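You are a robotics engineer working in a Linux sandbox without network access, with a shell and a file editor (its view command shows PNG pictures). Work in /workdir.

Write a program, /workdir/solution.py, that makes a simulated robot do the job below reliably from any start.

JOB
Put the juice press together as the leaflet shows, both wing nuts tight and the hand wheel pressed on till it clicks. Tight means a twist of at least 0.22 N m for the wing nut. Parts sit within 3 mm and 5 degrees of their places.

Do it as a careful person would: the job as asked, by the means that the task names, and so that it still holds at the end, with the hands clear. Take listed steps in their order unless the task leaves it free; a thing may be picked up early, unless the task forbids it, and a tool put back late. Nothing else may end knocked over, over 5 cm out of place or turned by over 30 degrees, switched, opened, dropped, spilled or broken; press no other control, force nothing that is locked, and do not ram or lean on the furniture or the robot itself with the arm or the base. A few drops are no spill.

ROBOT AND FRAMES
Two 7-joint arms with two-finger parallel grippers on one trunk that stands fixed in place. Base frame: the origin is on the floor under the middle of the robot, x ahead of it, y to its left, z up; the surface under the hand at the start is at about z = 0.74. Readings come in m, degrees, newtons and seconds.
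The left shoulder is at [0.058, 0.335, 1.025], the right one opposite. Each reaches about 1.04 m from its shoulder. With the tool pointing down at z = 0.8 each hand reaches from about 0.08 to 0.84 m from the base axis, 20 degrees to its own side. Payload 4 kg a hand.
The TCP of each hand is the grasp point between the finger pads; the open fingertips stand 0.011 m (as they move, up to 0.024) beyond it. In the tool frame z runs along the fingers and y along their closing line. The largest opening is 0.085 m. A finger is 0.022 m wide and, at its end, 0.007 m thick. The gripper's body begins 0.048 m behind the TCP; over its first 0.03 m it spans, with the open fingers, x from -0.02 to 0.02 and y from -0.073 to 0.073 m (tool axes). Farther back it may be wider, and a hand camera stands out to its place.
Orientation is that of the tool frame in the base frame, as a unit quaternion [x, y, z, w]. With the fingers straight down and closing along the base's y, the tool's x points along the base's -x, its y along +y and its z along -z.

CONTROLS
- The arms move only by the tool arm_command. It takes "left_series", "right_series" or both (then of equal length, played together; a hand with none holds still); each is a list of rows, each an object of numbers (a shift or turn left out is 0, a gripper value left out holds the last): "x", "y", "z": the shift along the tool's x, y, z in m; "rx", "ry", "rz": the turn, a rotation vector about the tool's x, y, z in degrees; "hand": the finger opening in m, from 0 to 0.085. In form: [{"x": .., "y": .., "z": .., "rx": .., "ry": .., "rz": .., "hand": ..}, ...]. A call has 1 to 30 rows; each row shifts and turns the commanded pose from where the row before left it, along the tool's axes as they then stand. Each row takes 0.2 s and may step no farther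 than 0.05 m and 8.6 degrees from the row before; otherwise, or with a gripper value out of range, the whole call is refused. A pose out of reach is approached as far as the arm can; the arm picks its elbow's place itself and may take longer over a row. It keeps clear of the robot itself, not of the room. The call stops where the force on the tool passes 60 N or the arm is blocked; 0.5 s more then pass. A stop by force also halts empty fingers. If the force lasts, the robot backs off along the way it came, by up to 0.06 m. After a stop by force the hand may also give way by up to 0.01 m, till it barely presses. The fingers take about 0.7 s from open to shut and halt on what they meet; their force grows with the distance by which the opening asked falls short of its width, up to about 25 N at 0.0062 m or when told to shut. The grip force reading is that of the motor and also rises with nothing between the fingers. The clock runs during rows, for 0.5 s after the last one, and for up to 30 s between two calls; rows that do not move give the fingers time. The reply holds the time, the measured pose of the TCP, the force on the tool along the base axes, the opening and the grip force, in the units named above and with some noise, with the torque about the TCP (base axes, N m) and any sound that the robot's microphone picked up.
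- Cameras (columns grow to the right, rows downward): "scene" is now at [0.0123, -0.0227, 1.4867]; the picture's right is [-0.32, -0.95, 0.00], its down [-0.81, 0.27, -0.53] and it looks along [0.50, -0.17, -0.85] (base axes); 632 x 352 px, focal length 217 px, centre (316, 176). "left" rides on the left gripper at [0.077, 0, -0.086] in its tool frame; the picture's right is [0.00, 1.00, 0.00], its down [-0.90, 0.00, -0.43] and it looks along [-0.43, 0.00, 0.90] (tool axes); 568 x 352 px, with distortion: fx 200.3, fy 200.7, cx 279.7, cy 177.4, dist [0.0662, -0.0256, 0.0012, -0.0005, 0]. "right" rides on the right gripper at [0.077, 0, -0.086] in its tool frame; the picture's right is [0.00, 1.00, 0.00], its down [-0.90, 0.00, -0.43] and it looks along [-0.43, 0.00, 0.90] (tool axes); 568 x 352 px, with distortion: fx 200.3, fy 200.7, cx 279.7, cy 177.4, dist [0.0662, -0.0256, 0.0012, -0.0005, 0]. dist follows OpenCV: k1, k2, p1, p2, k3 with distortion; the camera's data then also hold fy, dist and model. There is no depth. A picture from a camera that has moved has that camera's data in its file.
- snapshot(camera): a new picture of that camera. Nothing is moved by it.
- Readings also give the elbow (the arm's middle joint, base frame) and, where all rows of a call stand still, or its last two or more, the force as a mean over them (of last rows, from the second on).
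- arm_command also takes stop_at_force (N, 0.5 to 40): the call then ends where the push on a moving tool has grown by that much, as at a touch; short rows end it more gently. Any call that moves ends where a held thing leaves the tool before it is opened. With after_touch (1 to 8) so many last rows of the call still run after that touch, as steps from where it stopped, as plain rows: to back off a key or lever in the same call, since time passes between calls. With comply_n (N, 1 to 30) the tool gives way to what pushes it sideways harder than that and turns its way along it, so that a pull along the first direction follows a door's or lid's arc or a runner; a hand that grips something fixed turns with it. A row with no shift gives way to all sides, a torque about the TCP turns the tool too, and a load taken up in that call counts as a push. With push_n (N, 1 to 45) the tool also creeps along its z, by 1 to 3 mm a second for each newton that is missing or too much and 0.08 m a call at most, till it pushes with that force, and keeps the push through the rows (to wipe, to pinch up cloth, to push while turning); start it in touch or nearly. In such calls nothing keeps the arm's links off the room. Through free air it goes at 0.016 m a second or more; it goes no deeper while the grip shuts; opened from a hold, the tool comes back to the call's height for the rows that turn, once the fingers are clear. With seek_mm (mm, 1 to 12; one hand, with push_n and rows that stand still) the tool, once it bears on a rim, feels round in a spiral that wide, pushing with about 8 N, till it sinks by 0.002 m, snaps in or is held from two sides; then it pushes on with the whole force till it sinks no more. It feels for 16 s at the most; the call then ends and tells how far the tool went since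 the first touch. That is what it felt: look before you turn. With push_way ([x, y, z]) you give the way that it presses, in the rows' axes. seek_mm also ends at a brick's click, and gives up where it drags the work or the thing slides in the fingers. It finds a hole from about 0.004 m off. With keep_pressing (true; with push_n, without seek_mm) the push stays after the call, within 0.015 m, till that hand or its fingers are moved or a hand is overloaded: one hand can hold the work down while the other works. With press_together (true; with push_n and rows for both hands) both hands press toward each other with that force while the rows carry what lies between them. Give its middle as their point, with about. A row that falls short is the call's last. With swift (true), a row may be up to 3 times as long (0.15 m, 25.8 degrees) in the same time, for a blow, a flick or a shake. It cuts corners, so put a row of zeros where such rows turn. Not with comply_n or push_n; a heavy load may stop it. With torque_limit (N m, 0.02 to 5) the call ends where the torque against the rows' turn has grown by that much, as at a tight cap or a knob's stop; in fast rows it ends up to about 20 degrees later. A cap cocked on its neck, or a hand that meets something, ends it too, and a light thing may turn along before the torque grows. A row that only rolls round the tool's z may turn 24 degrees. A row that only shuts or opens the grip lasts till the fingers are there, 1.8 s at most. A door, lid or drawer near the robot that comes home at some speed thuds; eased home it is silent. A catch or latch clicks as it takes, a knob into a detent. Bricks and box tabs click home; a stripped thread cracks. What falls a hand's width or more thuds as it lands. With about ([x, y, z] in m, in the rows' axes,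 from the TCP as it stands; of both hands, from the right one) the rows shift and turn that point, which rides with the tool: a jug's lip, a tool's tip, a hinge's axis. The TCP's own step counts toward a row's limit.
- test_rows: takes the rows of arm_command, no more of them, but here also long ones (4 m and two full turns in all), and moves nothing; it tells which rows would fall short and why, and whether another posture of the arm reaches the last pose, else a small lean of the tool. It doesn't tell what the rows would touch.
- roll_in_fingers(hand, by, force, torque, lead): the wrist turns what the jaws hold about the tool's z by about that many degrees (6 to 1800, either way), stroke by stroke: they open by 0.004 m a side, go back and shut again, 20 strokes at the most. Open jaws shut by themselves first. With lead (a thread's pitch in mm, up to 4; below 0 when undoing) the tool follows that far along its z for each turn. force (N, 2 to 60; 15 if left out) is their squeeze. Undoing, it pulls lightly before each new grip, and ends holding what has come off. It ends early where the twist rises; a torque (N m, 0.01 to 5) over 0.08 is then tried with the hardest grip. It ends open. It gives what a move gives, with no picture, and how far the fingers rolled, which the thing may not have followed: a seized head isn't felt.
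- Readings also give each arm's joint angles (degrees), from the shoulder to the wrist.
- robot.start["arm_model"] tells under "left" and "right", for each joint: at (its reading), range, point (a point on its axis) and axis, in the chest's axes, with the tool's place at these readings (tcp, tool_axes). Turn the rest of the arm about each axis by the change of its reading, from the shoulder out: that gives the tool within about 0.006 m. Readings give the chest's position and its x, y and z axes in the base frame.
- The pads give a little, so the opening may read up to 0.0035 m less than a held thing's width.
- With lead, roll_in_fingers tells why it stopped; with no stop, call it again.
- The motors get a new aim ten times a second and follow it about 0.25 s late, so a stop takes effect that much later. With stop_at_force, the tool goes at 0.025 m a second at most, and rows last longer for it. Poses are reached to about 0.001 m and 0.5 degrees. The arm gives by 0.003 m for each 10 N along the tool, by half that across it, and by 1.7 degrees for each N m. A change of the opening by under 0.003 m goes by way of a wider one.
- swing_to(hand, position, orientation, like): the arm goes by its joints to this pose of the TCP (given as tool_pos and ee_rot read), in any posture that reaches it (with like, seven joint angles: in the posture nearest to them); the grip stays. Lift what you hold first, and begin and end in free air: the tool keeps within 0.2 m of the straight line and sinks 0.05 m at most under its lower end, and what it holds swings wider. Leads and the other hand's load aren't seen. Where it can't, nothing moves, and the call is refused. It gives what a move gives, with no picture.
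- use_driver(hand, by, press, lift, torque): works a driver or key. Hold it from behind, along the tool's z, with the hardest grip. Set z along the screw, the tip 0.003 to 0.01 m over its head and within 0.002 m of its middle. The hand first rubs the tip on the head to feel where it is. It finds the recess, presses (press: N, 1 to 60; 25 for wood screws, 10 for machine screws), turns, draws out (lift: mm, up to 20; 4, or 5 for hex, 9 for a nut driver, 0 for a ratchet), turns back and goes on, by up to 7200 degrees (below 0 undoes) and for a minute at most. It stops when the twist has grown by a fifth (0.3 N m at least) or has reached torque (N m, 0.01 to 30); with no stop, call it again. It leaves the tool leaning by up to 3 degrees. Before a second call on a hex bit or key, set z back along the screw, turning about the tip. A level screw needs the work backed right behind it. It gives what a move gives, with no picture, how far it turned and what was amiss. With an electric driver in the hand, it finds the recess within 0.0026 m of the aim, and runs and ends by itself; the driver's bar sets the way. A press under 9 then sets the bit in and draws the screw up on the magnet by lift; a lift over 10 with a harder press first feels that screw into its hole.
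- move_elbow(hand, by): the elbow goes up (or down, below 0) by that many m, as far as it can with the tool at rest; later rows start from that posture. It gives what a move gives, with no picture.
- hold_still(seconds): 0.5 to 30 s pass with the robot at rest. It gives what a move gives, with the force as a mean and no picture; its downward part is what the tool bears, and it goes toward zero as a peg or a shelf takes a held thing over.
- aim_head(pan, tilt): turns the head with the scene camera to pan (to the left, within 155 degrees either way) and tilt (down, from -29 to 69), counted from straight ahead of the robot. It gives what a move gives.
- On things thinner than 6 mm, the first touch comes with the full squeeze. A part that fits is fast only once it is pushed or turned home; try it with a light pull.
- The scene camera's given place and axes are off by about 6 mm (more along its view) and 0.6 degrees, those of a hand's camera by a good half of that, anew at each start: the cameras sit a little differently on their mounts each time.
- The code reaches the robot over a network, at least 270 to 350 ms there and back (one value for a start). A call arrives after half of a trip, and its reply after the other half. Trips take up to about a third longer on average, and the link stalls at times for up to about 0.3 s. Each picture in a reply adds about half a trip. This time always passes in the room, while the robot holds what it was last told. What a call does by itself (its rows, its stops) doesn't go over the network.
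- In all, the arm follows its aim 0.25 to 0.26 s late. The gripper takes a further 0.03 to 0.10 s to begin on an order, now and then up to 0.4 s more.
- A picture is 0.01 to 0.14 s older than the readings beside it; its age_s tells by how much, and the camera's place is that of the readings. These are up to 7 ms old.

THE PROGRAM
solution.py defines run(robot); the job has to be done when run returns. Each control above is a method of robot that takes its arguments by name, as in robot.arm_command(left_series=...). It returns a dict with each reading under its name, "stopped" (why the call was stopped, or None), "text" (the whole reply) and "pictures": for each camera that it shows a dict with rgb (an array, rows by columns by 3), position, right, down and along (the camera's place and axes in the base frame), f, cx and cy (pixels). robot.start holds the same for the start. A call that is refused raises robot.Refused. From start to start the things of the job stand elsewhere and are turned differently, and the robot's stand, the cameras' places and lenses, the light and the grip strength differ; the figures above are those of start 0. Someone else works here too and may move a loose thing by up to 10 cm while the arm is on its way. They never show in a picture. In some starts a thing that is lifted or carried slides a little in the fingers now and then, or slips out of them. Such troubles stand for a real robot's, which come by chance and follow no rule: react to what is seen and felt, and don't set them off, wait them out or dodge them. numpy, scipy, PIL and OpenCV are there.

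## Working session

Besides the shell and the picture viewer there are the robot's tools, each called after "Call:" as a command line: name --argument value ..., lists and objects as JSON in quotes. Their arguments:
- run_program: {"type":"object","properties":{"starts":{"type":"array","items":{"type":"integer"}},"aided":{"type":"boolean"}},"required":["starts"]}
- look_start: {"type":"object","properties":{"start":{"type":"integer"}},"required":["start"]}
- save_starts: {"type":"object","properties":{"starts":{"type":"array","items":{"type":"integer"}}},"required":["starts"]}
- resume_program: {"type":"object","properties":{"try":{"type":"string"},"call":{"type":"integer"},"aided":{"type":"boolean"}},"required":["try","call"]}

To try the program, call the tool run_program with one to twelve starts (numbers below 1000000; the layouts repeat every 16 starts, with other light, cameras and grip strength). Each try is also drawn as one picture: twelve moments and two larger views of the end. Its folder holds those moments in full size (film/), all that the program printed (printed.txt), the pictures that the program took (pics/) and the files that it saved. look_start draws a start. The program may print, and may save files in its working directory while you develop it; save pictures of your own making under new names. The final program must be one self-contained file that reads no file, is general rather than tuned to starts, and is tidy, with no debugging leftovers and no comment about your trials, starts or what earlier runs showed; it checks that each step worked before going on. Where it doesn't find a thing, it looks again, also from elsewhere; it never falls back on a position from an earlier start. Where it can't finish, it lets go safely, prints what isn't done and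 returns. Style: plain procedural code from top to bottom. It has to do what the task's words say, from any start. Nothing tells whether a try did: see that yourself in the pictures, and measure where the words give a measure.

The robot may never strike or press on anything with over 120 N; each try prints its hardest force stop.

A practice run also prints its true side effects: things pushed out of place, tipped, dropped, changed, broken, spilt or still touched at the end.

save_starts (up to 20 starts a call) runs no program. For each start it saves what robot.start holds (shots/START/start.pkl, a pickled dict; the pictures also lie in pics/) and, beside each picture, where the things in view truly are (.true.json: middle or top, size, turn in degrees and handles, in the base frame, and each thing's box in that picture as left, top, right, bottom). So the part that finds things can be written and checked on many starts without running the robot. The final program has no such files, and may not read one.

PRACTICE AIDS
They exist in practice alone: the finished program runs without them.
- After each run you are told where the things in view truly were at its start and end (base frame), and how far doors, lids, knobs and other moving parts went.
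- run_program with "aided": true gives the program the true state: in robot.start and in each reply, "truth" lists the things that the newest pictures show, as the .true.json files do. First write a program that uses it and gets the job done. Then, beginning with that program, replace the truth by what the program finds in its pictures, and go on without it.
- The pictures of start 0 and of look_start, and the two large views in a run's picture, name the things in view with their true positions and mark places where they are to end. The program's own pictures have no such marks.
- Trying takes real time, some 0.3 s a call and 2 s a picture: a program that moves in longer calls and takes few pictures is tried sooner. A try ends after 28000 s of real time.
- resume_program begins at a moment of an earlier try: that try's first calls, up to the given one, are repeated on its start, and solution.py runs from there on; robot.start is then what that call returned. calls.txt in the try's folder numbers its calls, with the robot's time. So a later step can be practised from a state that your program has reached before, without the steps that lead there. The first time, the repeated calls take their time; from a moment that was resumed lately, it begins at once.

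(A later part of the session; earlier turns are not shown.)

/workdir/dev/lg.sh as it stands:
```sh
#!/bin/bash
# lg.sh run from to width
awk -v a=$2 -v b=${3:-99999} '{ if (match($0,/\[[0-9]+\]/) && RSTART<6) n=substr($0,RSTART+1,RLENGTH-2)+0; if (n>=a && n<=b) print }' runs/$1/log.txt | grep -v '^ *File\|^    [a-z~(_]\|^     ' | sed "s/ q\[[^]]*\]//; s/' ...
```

```bash
cd /workdir; dev/lg.sh 025_start31 150 400 210 | grep -v ' pic \|view>\|go>' | cut -c1-230 | head -130
```

```text
 # find_fallen ('stave', 0.66, array([ 0.4903, -0.0659, 116.4009, 0.7585, 93.9239, 24.4895]), array([ 0.5277, -0.0334, 0.7523]))
 # found [ 0.4903 -0.0659 116.4009 0.7585 93.9239 24.4895]
== [157] t352 stave [0. 0.062]
 # plan stave right cost 9.61 span 0 from [ 0.4903 -0.0659 116.4009 0.7585 93.9239 24.4895] to None pick [ 0.5308 -0.0388 0.7833 120. 15. ] put [ 0.047 -0.0171 0. ]
 [160] t376.3 lower>centre r 532.0 -38.9 795.4 y120.2 l15.2 s0.0 F[0.5,0.3,-0.2] w0.1 {sf: 5} 
 [161] t378.2 g>lower r 532.4 -39.1 781.5 y120.2 l15.2 s0.0 F[1.1,0.4,1.4] w0.1 {sf: 3} row 1: TOUCH 
 # lower gap -1.8 off [ 1. -0.4]
 [162] t380.6 bring>drag r 578.1 -56.1 769.0 y120.2 l15.3 s0.1 F[-0.2,0.1,-0.7] w0.1 {'push_n': 4, 'push_way': [0.2629099808103668, -0.00023211652249428838, 0.964820339810585]} 
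 [163] t381.7 bring>drag r 579.3 -57.7 799.9 y120.2 l15.2 s0.0 F[-0.1,0.6,-0.7] w0.1 
look_for stave [163] t382 [ 0.5747 -0.0505 0.7523]
 # find_fallen ('stave', 0.61, array([ 0.4913, -0.0662, 117.225 , 0.759 , 93.8606, 24.4967]), array([ 0.5282, -0.0331, 0.7529]))
 # found [ 0.4913 -0.0662 117.225 0.759 93.8606 24.4967]
 # plan stave right cost 12.30 span 0 from [ 0.4913 -0.0662 117.225 0.759 93.8606 24.4967] to None pick [ 0.5314 -0.0385 0.7838 300. -15. ] put [ 0.047 -0.0171 0. ]
 [173] t412.6 lower>centre r 532.3 -38.3 796.2 y300.0 l-15.0 s0.1 F[0.2,0.4,0.0] w0.3 {sf: 5} 
 [174] t414.5 g>lower r 532.8 -39.7 780.7 y300.0 l-15.0 s-0.0 F[-0.1,-0.8,0.4] w0.3 {sf: 3} row 1: TOUCH 
 # lower gap -3.1 off [ 0.8 -1.3]
 [175] t417.0 bring>drag r 579.1 -56.4 767.6 y300.0 l-15.0 s0.1 F[-0.6,-0.4,-0.6] w0.3 {'push_n': 4, 'push_way': [-0.25838378005197377, 0.00042562077189226, 0.9660422563495927]} 
 [176] t418.8 bring>drag r 578.8 -55.8 798.2 y300.0 l-15.0 s0.1 F[-0.2,-0.2,-0.4] w0.3 
look_for stave [176] t419 [ 0.5752 -0.0502 0.7529]
 # find_fallen ('stave', 0.62, array([ 0.4924, -0.067 , 119.1911, 0.759 , 94.0546, 22.9845]), array([ 0.5287, -0.0332, 0.753 ]))
 # found [ 0.4924 -0.067 119.1911 0.759 94.0546 22.9845]
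 # plan stave right cost 12.54 span 0 from [ 0.4924 -0.067 119.1911 0.759 94.0546 22.9845] to None pick [ 0.5485 -0.0224 0.7809 285. -15. ] put [ 0.047 -0.0171 0. ]
 [187] t455.3 lower>centre r 547.6 -22.9 791.0 y285.1 l-15.0 s-0.3 F[0.4,-0.1,0.0] w0.0 {sf: 5} 
 [188] t457.0 g>lower r 549.0 -22.6 779.4 y285.1 l-15.0 s-0.3 F[-0.1,0.1,1.2] w0.0 {sf: 3} row 1: TOUCH 
 # lower gap -1.5 off [-0.1 -0.3]
 [189] t459.5 bring>drag r 595.9 -39.4 768.0 y285.1 l-15.0 s-0.3 F[-0.1,1.0,1.3] w0.0 {'push_n': 4, 'push_way': [-0.2581495541696836, 0.005432369401119255, 0.9660896940991989]} 
 [190] t460.6 bring>drag r 594.6 -39.5 800.7 y285.1 l-15.0 s-0.3 F[-0.5,-0.1,-1.3] w0.0 
look_for stave [190] t461 [ 0.5757 -0.0503 0.753 ]
 # find_fallen ('stave', 0.64, array([ 0.4929, -0.0666, 118.1887, 0.759 , 93.6357, 24.8972]), array([ 0.5291, -0.0327, 0.753 ]))
 # found [ 0.4929 -0.0666 118.1887 0.759 93.6357 24.8972]
 # plan stave right cost 12.66 span 0 from [ 0.4929 -0.0666 118.1887 0.759 93.6357 24.8972] to None pick [ 0.5323 -0.0381 0.784 120. 15. ] put [ 0.047 -0.0171 0. ]
 [202] t502.2 lower>centre r 532.0 -38.8 796.4 y120.2 l15.1 s0.1 F[0.2,0.5,-0.2] w0.0 {sf: 5} 
 [203] t504.1 g>lower r 534.7 -37.9 780.1 y120.2 l15.1 s0.1 F[1.3,-0.9,0.3] w0.0 {sf: 3} row 1: TOUCH 
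 # lower gap -3.9 off [1.8 0.1]
 [204] t506.6 bring>drag r 580.6 -55.5 767.4 y120.2 l15.2 s-0.1 F[-0.8,-0.3,0.1] w0.0 {'push_n': 4, 'push_way': [0.26029637547566, -0.0009628299594250239, 0.9655282853819991]} 
 [205] t507.6 bring>drag r 580.7 -55.4 796.6 y120.3 l15.0 s-0.1 F[-0.3,-0.1,-0.6] w0.0 
look_for stave [205] t508 [ 0.5761 -0.0498 0.753 ]
 # find_fallen ('stave', 0.64, array([ 0.4958, -0.0668, 122.9434, 0.7583, 94.1443, 22.509 ]), array([ 0.53 , -0.0308, 0.7524]))
 # found [ 0.4958 -0.0668 122.9434 0.7583 94.1443 22.509 ]
 # plan stave right cost 13.36 span 0 from [ 0.4958 -0.0668 122.9434 0.7583 94.1443 22.509 ] to None pick [ 0.5455 -0.0189 0.7802 255. -15. ] put [ 0.047 -0.0171 0. ]
 [215] t542.8 lower>centre r 546.6 -18.5 790.3 y254.9 l-14.8 s0.1 F[-0.7,0.7,0.7] w0.0 {sf: 5} 
 [216] t544.5 g>lower r 546.4 -18.1 780.3 y254.9 l-14.8 s0.1 F[0.1,-0.2,0.3] w0.0 {sf: 3} row 1: TOUCH 
 # lower gap 0.1 off [0.3 0.7]
 [217] t547.0 bring>drag r 593.3 -34.2 773.0 y255.1 l-15.1 s0.2 F[-2.0,1.2,4.4] w0.0 {'push_n': 4, 'push_way': [-0.256274314249388, -0.0014464758905679692, 0.9666030123910766]} 
 [218] t548.0 bring>drag r 593.4 -35.7 800.8 y254.9 l-14.9 s-0.0 F[0.4,-0.6,-1.3] w0.0 
look_for stave [218] t548 [ 0.577 -0.0479 0.7524]
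 # find_fallen ('stave', 0.66, array([ 0.4975, -0.0669, 122.0603, 0.7581, 93.3929, 25.0887]), array([ 0.5313, -0.0305, 0.7522]))
 # found [ 0.4975 -0.0669 122.0603 0.7581 93.3929 25.0887]
 # plan stave left cost 13.24 span 0 from [ 0.4975 -0.0669 122.0603 0.7581 93.3929 25.0887] to None pick [ 0.5465 -0.0184 0.7803 75. 15. ] put [ 0.047 -0.0171 0. ]
 [232] t601.5 lower>centre l 545.2 -20.5 789.3 y75.0 l14.9 s0.2 F[-0.4,0.0,0.9] w0.0 {sf: 5} 
 [233] t602.6 lower>centre l 547.0 -17.5 793.3 y75.0 l14.8 s0.1 F[0.1,0.1,0.1] w0.0 {sf: 5} 
 [234] t604.4 g>lower l 545.6 -16.5 780.3 y75.0 l14.9 s0.2 F[-0.6,-0.1,0.8] w0.0 {sf: 3} row 1: TOUCH 
 # lower gap -0.0 off [-0.4 2. ]
 [235] t606.8 bring>drag l 592.2 -34.2 768.1 y75.0 l14.8 s0.1 F[-0.6,-0.5,-0.7] w0.0 {'push_n': 4, 'push_way': [0.2569338923804357, -0.002701328386226068, 0.966425205471788]} 
 [236] t607.9 bring>drag l 591.2 -34.1 798.1 y75.0 l14.9 s0.2 F[0.7,0.4,-0.5] w0.0 
look_for stave [236] t608 [ 0.5783 -0.0476 0.7522]
 # find_fallen ('stave', 0.69, array([ 0.4982, -0.0667, 121.7964, 0.7583, 93.3576, 25.7954]), array([ 0.5319, -0.0303, 0.7523]))
 # found [ 0.4982 -0.0667 121.7964 0.7583 93.3576 25.7954]
 # plan stave right cost 20.22 span 0 from [ 0.4982 -0.0667 121.7964 0.7583 93.3576 25.7954] to None pick [ 0.5471 -0.0181 0.7804 255. -15. ] put [-0.025 0.0433 0. ]
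 [247] t649.0 lower>centre r 549.0 -17.7 789.0 y255.1 l-15.0 s-0.2 F[-0.4,-0.1,0.9] w0.0 {sf: 5} 
 [248] t650.1 lower>centre r 547.5 -18.0 793.7 y255.0 l-15.0 s-0.1 F[0.2,0.3,0.4] w0.0 {sf: 5} 
 [249] t651.9 g>lower r 546.8 -17.0 780.2 y255.1 l-15.0 s-0.2 F[0.2,-0.2,0.8] w0.0 {sf: 3} row 1: TOUCH 
 # lower gap -0.2 off [-0.9 1. ]
 [250] t654.3 bring>drag r 521.9 25.7 772.5 y255.1 l-15.0 s-0.2 F[-0.6,-0.4,0.6] w0.0 {'push_n': 4, 'push_way': [-0.25830126143358634, 0.004117741804783442, 0.9660556415363697]} 
 [251] t656.1 bring>drag r 522.8 24.2 801.3 y255.1 l-15.0 s-0.2 F[-0.1,0.7,0.7] w0.0 
look_for stave [251] t656 [0.5069 0.013 0.7523]
 # find_fallen ('stave', 0.76, array([ 0.4977, -0.0672, 143.4844, 0.7559, 95.5063, -8.1288]), array([ 0.5306, -0.0299, 0.7508]))
 # found [ 0.4977 -0.0672 143.4844 0.7559 95.5063 -8.1288]
 # plan stave right cost 14.64 span 0 from [ 0.4977 -0.0672 143.4844 0.7559 95.5063 -8.1288] to None pick [ 0.5173 -0.054 0.7827 120. 15. ] put [ 0.047 -0.0171 0. ]
 [262] t698.6 lower>centre r 517.2 -54.5 794.9 y119.8 l15.1 s0.0 F[-0.4,-0.4,0.1] w0.0 {sf: 5} 
 [263] t700.3 g>lower r 518.2 -53.0 781.6 y119.8 l15.1 s0.0 F[0.4,0.3,0.3] w0.0 {sf: 3} row 1: TOUCH 
 # lower gap -1.1 off [0.4 0.9]
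 [264] t702.8 bring>drag r 565.4 -70.5 767.3 y119.8 l15.1 s0.0 F[-0.7,-0.3,-0.8] w0.0 {'push_n': 4, 'push_way': [0.26109092726318683, -5.99685165288133e-05, 0.9653142100397291]} 
 [265] t704.6 bring>drag r 565.4 -69.9 796.5 y119.8 l15.1 s0.0 F[0.0,-0.7,0.1] w0.0 
look_for stave [265] t705 [ 0.5775 -0.047 0.7508]
 # find_fallen ('stave', 0.75, array([ 0.5003, -0.067 , 155.7975, 0.754 , 89.7265, -27.9464]), array([ 0.5334, -0.0296, 0.7505]))
 # found [ 0.5003 -0.067 155.7975 0.754 89.7265 -27.9464]
 # plan stave right cost 2.91 span 0.024 from [ 0.5839 0.0119 121.9842 0.752 0. 0. ] to [ 0.4708 -0.0983 180.005 0.768 0. 0. ] pick [ 0.5821 0.0107 0.8584 211.9842 -8. ] put [ 0.4708 -0.1005 0.8744 270.005 -8. 
 [275] t736.2 pick_up>reach_dow r 582.2 10.3 882.8 y212.0 l-8.0 s-0.1 F[0.0,0.4,0.0] w32.6 {sf: 5} 
 [276] t737.9 g>lower r 582.4 10.3 873.6 y212.0 l-8.1 s-0.1 F[0.3,0.5,0.7] w32.6 {sf: 4} row 1: TOUCH 
 # lower gap 15.2 off [-0.3 -0.5]
 [277] t739.0 pick_up>reach_dow r 582.1 10.0 879.4 y212.0 l-8.0 s0.0 F[-0.2,-0.8,-0.5] w32.6 
 [278] t740.2 lower>centre r 585.4 8.5 883.8 y212.0 l-8.1 s-0.1 F[0.7,-0.2,-0.7] w32.6 {sf: 5} 
 [279] t741.3 lower>centre r 583.5 8.1 883.6 y212.0 l-8.0 s-0.1 F[-0.6,0.0,-0.3] w32.6 {sf: 5} 
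 [280] t743.1 g>lower r 584.4 7.8 872.5 y212.0 l-8.1 s-0.1 F[0.1,0.5,-1.0] w32.6 {sf: 4} row 1: TOUCH 
 # lower gap 14.1 off [ 0.1 -0.5]
 [281] t744.1 pick_up>reach_dow r 583.7 7.8 877.9 y212.0 l-8.0 s-0.1 F[0.0,-0.7,0.2] w32.6 
 [282] t745.3 lower>centre r 581.2 14.0 884.6 y212.1 l-8.0 s0.0 F[-0.2,-0.5,0.7] w32.6 {sf: 5} 
 [283] t747.1 g>lower r 581.3 13.3 873.7 y212.0 l-8.0 s-0.1 F[-0.1,0.0,0.9] w32.6 {sf: 4} row 1: TOUCH 
 # lower gap 15.3 off [ 0.2 -0. ]
 [284] t748.2 pick_up>reach_dow r 581.4 14.1 879.2 y212.0 l-8.1 s-0.1 F[-0.8,-0.2,-0.2] w32.6 
 [285] t749.2 pick_up>reach_dow r 582.1 14.0 909.7 y212.0 l-8.0 s0.0 F[-0.8,-0.3,-0.6] w32.6 
look_for stave [285] t749 [0.5839 0.0119 0.802 ]
 # find_fallen ('stave', 0.54, array([ 0.6594, 0.0531, 126.7375, 0.752 , 0. , 0. ]), array([0.6594, 0.0531, 0.802 ]))
 # find_fallen ('stave', 0.48, array([ 0.6598, 0.053 , 126.693 , 0.752 , 0. , 0. ]), array([0.6598, 0.053 , 0.802 ]))
 # find_fallen ('stave', 0.49, array([ 0.6599, 0.0531, 126.8362, 0.752 , 0. , 0. ]), array([0.6599, 0.0531, 0.802 ]))
 # find_fallen ('stave', 0.46, array([ 0.6597, 0.0531, 127.4451, 0.752 , 0. , 0. ]), array([0.6597, 0.0531, 0.802 ]))
 # found [ 0.6598 0.053 126.693 0.752 0. 0. ]
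 # plan stave right cost 36.59 span 0.024 from [ 0.5003 -0.067 155.7975 0.754 89.7265 -27.9464] to None pick [ 0.5466 -0.0147 0.7666 227.26 0. ] put 0.0
 [334] t925.5 pick_up>reach_dow r 548.4 -14.7 793.0 y227.2 l-0.2 s-0.1 F[0.1,-0.4,-0.3] w35.1 {sf: 5} 
 [335] t926.5 lower>centre r 546.8 -14.9 792.7 y227.2 l-0.2 s-0.1 F[-0.2,-0.1,-0.7] w35.1 {sf: 5} 
 [336] t928.4 g>lower r 547.4 -14.2 766.4 y227.2 l-0.2 s-0.1 F[-1.0,0.1,-1.3] w35.1 {sf: 4} 
 # lower gap -0.2 off [0.2 0.4]
 [337] t929.7 pick_up>set_finge r 547.5 -14.2 766.9 y227.2 l-0.3 s-0.0 F[0.0,-0.6,0.6] w25.9 
 [338] t930.8 pick_up>slide_out r 547.1 -14.5 769.1 y227.2 l-0.2 s-0.1 F[0.5,0.8,-1.0] w25.9 
 [339] t934.3 pick_up>slide_out r 603.8 -46.5 769.2 y227.2 l-0.2 s-0.1 F[-0.6,-0.1,-0.2] w25.6 {sf: 12} 
 [340] t935.3 move_part>pick_up r 603.5 -47.0 787.7 y227.2 l-0.2 s-0.1 F[-0.4,0.5,-1.3] w25.6 
 [342] t938.7 lower>centre r 668.4 -39.5 788.3 y209.8 l-0.1 s0.0 F[-0.7,-0.7,-0.7] w25.6 {sf: 5} 
 [343] t940.8 g>lower r 667.6 -39.7 766.2 y209.9 l-0.0 s0.0 F[0.3,0.6,0.4] w25.6 {sf: 3} row 1: TOUCH 
 # lower gap -1.7 off [-0. -0.1]
 [345] t943.3 put_aside>let_go r 667.2 -40.2 797.7 y209.9 l-0.0 s0.0 F[-0.1,-0.6,-0.9] w35.2 
look_for stave [345] t943 [ 0.6499 -0.0501 0.7501]
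 # find_fallen ('stave', 0.8, array([ 0.6057, -0.0763, 119.7841, 0.745 , 90. , 0. ]), array([ 0.6491, -0.0515, 0.745 ]))
 # found [ 0.6057 -0.0763 119.7841 0.745 90. 0. ]
 # plan stave left cost 6.44 span 0.024 from [ 0.6057 -0.0763 119.7841 0.745 90. 0. ] to None pick [ 0.6252 -0.0652 0.7676 209.7841 -30. ] put 60.000000000000014
 [356] t984.1 pick_up>reach_dow l 625.0 -62.2 782.6 y209.8 l-30.1 s-0.0 F[0.1,-0.1,0.0] w35.7 {sf: 5} 
 [357] t985.1 lower>centre l 625.3 -65.0 782.5 y209.8 l-30.1 s-0.0 F[-1.5,-0.6,0.0] w35.7 {sf: 5} 
 [358] t986.6 g>lower l 624.9 -64.6 767.2 y209.8 l-30.1 s-0.0 F[-0.5,0.5,0.4] w35.7 {sf: 4} 
 # lower gap -0.4 off [0.3 0.6]
 [359] t987.9 pick_up>set_finge l 625.0 -64.7 767.7 y209.8 l-30.1 s-0.0 F[-0.6,0.9,0.7] w24.2 
 [360] t989.1 move_part>pick_up l 625.2 -64.9 787.2 y209.8 l-30.0 s-0.1 F[0.1,0.5,-0.2] w24.2 
 [362] t995.0 lower>centre l 650.2 -178.4 836.5 y269.9 l60.0 s-0.0 F[0.6,0.0,-0.5] w24.2 {sf: 5} 
 [363] t997.0 g>lower l 649.5 -177.8 817.5 y269.9 l60.0 s-0.0 F[0.2,-0.1,1.2] w24.2 {sf: 3} row 1: TOUCH 
 # lower gap -0.0 off [ 0.1 -0.3]
 [365] t999.6 put_aside>let_go l 648.7 -176.5 872.7 y269.8 l59.8 s0.0 F[1.0,0.2,-0.7] w35.1 
look_for stave [365] t1000 [ 0.65 -0.2003 0.79 ]
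 # find_fallen ('stave', 0.89, array([ 0.6498, -0.2009, 1.1534, 0.74 , 0. , 0. ]), array([ 0.6498, -0.2009, 0.79 ]))
 # found [ 0.6498 -0.2009 1.1534 0.74 0. 0. ]
 # plan stave right cost 1.66 span 0.024 from [ 0.6498 -0.2009 1.1534 0.74 0. 0. ] to [ 0.4708 -0.0983 180.005 0.768 0. 0. ] pick [ 0.6499 -0.203 0.8464 271.1534 -8. ] put [ 0.4708 -0.1005 0.8744 270.005 -8. ]
 [376] t1033.3 pick_up>reach_dow r 650.6 -201.7 872.2 y271.3 l-8.0 s0.0 F[1.5,-0.2,0.0] w32.8 {sf: 5} 
```

```bash
cat /tmp/g0.txt /tmp/g1.txt /tmp/g2.txt /tmp/g3.txt | cut -c1-230
```

```text
start19 [[143, 138, 147], [131, 140, 158]] b0.0 l0.0 r0.0 hoop 0.82| head 0.65|plate 0.77|wheel 0.77|g nut 0.72|g nut 0.62|ainer 0.90 surveys 1
start22 [[159, 158, 165], [155, 146, 148]] b0.0 l0.0 r0.0 hoop 0.87| head 0.84|plate 0.75|wheel 0.69|g nut 0.70|g nut 0.61|ainer 0.88 surveys 1
start23 [[151, 149, 159], [139, 135, 145]] b0.0 l0.0 r0.0 hoop 0.81| head 0.79|plate 0.81|wheel 0.71|g nut 0.61|g nut 0.59|ainer 0.91 surveys 1
start36 [[159, 158, 162], [186, 186, 188]] b0.0 l0.0 r0.0 hoop 0.82| head 0.58 E167.3|plate 0.72|wheel 0.77|g nut 0.74|g nut 0.61|ainer 0.89 surveys 1
start16 [[135, 164, 196], [125, 149, 175]] hoop 0.85| head 0.63|plate 0.76|wheel 0.72|g nut 0.68|g nut 0.56|ainer 0.86 surveys 1
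start24 [[152, 146, 150], [134, 133, 136]] b0.0 l0.0 r0.0 hoop 0.85| head 0.65|plate 0.85|wheel 0.77|g nut 0.63|g nut 0.61|ainer 0.90 surveys 1
start28 [[154, 151, 162], [153, 154, 167]] b0.0 l0.0 r0.0 hoop 0.79| head 0.60|plate 0.78|wheel 0.77|g nut 0.70|g nut 0.60|ainer 0.90 surveys 1
start30 [[165, 163, 165], [149, 151, 158]] b0.0 l0.0 r0.0 hoop 0.88| head 0.61|plate 0.80|wheel 0.72|g nut 0.66|g nut 0.50|ainer 0.85 surveys 1
start31 [[148, 149, 158], [134, 132, 141]] b0.0 l0.0 r0.0 hoop 0.87| head 0.73|plate 0.82|wheel 0.78|g nut 0.72|g nut 0.64|ainer 0.90 surveys 1
start33 [[145, 140, 148], [122, 131, 148]] b0.0 l0.0 r0.0 hoop 0.83| head 0.73|plate 0.79|wheel 0.77|g nut 0.80|g nut 0.60|ainer 0.88 surveys 1
start41 [[137, 135, 143], [131, 128, 141]] b0.0 l0.0 r0.0 hoop 0.86| head 0.60|plate 0.81|wheel 0.76|g nut 0.80|g nut 0.76|ainer 0.90 surveys 1
start59 [[173, 174, 188], [254, 254, 254]] b0.0 l0.0 r0.0 hoop 0.86| head 0.44|plate 0.41|wheel 0.76|g nut 0.53|g nut 0.34|ainer 0.87 surveys 1
start19 [[203, 189, 204], [214, 216, 221]] b0.0 l4.0 r0.0 hoop 0.82| head 0.63|plate 0.52|wheel 0.76|g nut 0.67|g nut 0.62|ainer 0.90 surveys 1
start22 [[253, 239, 240], [191, 220, 255]] b0.1 l0.0 r0.1 hoop 0.88| head 0.67|plate 0.73|wheel 0.70|g nut 0.69|g nut 0.53|ainer 0.88 surveys 1
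start23 [[72, 81, 87], [182, 197, 201]] b0.0 l12.6 r0.1 hoop 0.81| head 0.78|plate 0.68|wheel 0.72|g nut 0.61|g nut 0.58|ainer 0.91 surveys 1
start36 [[208, 241, 255], [80, 82, 92]] b0.0 l8.0 r0.0 hoop 0.83| head 0.54 E167.3|plate 0.70|wheel 0.77|g nut 0.61|g nut 0.50|ainer 0.89 surveys 1
start16 [[98, 100, 96], [98, 91, 88]] hoop 0.85| head 0.63|plate 0.76|wheel 0.72|g nut 0.67|g nut 0.57|ainer 0.86 surveys 1
start24 [[218, 227, 252], [212, 228, 231]] b0.1 l4.0 r0.0 hoop 0.85| head 0.61|plate 0.53|wheel 0.77|g nut 0.63|g nut 0.62|ainer 0.90 surveys 1
start28 [[174, 198, 240], [170, 201, 242]] b0.0 l5.7 r0.0 hoop 0.78| head 0.60|plate 0.57|wheel 0.76|g nut 0.69|g nut 0.60|ainer 0.90 surveys 1
start30 [[237, 227, 245], [178, 174, 171]] b0.1 l4.0 r0.1 hoop 0.88| head 0.60|plate 0.63|wheel 0.72|g nut 0.63|g nut 0.48|ainer 0.85 surveys 1
start31 [[194, 211, 254], [213, 208, 210]] b0.0 l4.0 r0.0 hoop 0.87| head 0.74|plate 0.65|wheel 0.78|g nut 0.64|g nut 0.64|ainer 0.90 surveys 1
start33 [[188, 200, 231], [232, 225, 255]] b0.0 l16.5 r0.1 hoop 0.84| head 0.65|plate 0.79|wheel 0.77|g nut 0.58|g nut 0.33|ainer 0.88 surveys 1
start41 [[227, 207, 206], [255, 247, 215]] b0.1 l4.0 r0.0 hoop 0.86| head 0.60|plate 0.05 E589.3|plate 0.31 E1.3|wheel 0.76|g nut 0.30|g nut 0.29|ainer 0.90 surveys 2
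start59 [[222, 251, 255], [202, 230, 255]] b0.1 l212.6 r0.0 hoop 0.87| head 0.10 E468.5| head 0.13 E458.3|LOOK|plate 0.10|plate 0.20|LOOK|wheel 0.78|g nut 0.46|g nut 0.28|ainer 0.85 surveys 4
start19 [[88, 84, 87], [205, 196, 202]] b0.0 l4.0 r0.0 hoop 0.82| head 0.65|plate 0.42|wheel 0.77|g nut 0.71|g nut 0.62|ainer 0.90 surveys 1
start22 [[196, 199, 194], [199, 198, 199]] b0.0 l4.0 r0.0 hoop 0.87| head 0.83|plate 0.62|wheel 0.69|g nut 0.69|g nut 0.62|ainer 0.88 surveys 1
start23 [[171, 179, 201], [224, 213, 220]] b0.0 l12.6 r0.0 hoop 0.81| head 0.77|plate 0.77|wheel 0.72|g nut 0.61|g nut 0.58|ainer 0.90 surveys 1
start36 [[215, 203, 221], [242, 240, 218]] b0.0 l8.0 r0.0 hoop 0.82| head 0.58 E167.3|plate 0.50|wheel 0.77|g nut 0.61|g nut 0.41|ainer 0.89 surveys 1
start16 [[249, 253, 255], [229, 245, 255]] the leaflet is not to be seen surveys 3
start24 [[208, 212, 226], [219, 213, 192]] b0.0 l4.0 r0.0 hoop 0.84| head 0.65|plate 0.36|wheel 0.77|g nut 0.64|g nut 0.61|ainer 0.90 surveys 1
start28 [[174, 189, 219], [195, 202, 214]] b0.0 l0.0 r0.0 hoop 0.79| head 0.60|plate 0.72|wheel 0.76|g nut 0.69|g nut 0.60|ainer 0.90 surveys 1
start30 [[221, 214, 229], [82, 70, 73]] b0.0 l4.0 r0.1 hoop 0.88| head 0.62|plate 0.81|wheel 0.71|g nut 0.66|g nut 0.50|ainer 0.85 surveys 1
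start31 [[125, 112, 116], [214, 215, 227]] b0.0 l8.9 r0.1 hoop 0.87| head 0.72|plate 0.79|wheel 0.78|g nut 0.67|g nut 0.62|ainer 0.90 surveys 1
start33 [[87, 85, 86], [80, 79, 82]] b0.0 l0.0 r0.0 hoop 0.83| head 0.73|plate 0.79|wheel 0.77|g nut 0.79|g nut 0.59|ainer 0.88 surveys 1
start41 [[221, 213, 213], [89, 104, 107]] b0.0 l372.6 r0.0 hoop 0.86| head 0.60|plate 0.81|wheel 0.77|g nut 0.40|g nut 0.35|ainer 0.90 surveys 1
start59 [[96, 88, 89], [208, 215, 230]] b0.0 l0.0 r0.0 hoop 0.86| head 0.44|plate 0.41|wheel 0.75|g nut 0.53|g nut 0.35|ainer 0.87 surveys 1
start19 [[251, 244, 231], [84, 87, 87]] b0.0 l4.0 r0.1 hoop 0.82| head 0.62|plate 0.79|wheel 0.75|g nut 0.64|g nut 0.54|ainer 0.90 surveys 1
start22 [[93, 81, 77], [73, 105, 131]] b0.0 l0.0 r0.0 hoop 0.87| head 0.83|plate 0.75|wheel 0.70|g nut 0.68|g nut 0.59|ainer 0.88 surveys 1
start23 [[208, 226, 242], [83, 86, 87]] b0.0 l0.0 r0.0 hoop 0.81| head 0.77|plate 0.84|wheel 0.72|g nut 0.61|g nut 0.58|ainer 0.91 surveys 1
start36 [[193, 192, 187], [224, 249, 255]] b0.0 l4.0 r0.0 hoop 0.82| head 0.58 E167.3|plate 0.56|wheel 0.77|g nut 0.62|g nut 0.57|ainer 0.89 surveys 1
start16 [[77, 77, 94], [236, 244, 246]] hoop 0.85| head 0.58|plate 0.63|wheel 0.72|g nut 0.56|g nut 0.55|ainer 0.86 surveys 1
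start24 [[226, 191, 175], [104, 92, 90]] b0.0 l0.0 r0.0 hoop 0.85| head 0.65|plate 0.64|wheel 0.78|g nut 0.61|g nut 0.59|ainer 0.90 surveys 1
start28 [[82, 87, 98], [228, 221, 234]] b0.0 l4.0 r0.0 hoop 0.79| head 0.60|plate 0.80|wheel 0.76|g nut 0.69|g nut 0.58|ainer 0.90 surveys 1
start30 [[210, 222, 243], [228, 211, 207]] b0.1 l0.0 r0.0 hoop 0.88| head 0.61|plate 0.37|wheel 0.72|g nut 0.49|g nut 0.49|ainer 0.85 surveys 1
start31 [[106, 94, 94], [192, 193, 230]] b0.0 l8.9 r0.1 hoop 0.87| head 0.72|plate 0.83|wheel 0.78|g nut 0.71|g nut 0.62|ainer 0.90 surveys 1
start33 [[99, 94, 107], [205, 221, 251]] b0.0 l16.5 r0.1 hoop 0.83| head 0.68|plate 0.79|wheel 0.78|g nut 0.60|g nut 0.42|ainer 0.88 surveys 1
start41 [[228, 248, 255], [206, 204, 243]] b0.0 l16.0 r0.1 hoop 0.86| head 0.37|plate 0.70|wheel 0.75|g nut 0.36|g nut 0.35|ainer 0.90 surveys 1
start59 [[199, 207, 194], [182, 191, 224]] b0.0 l0.0 r0.0 hoop 0.86| head 0.45|plate 0.09|plate 0.25|LOOK|wheel 0.75|g nut 0.53|g nut 0.35|ainer 0.87 surveys 2
```

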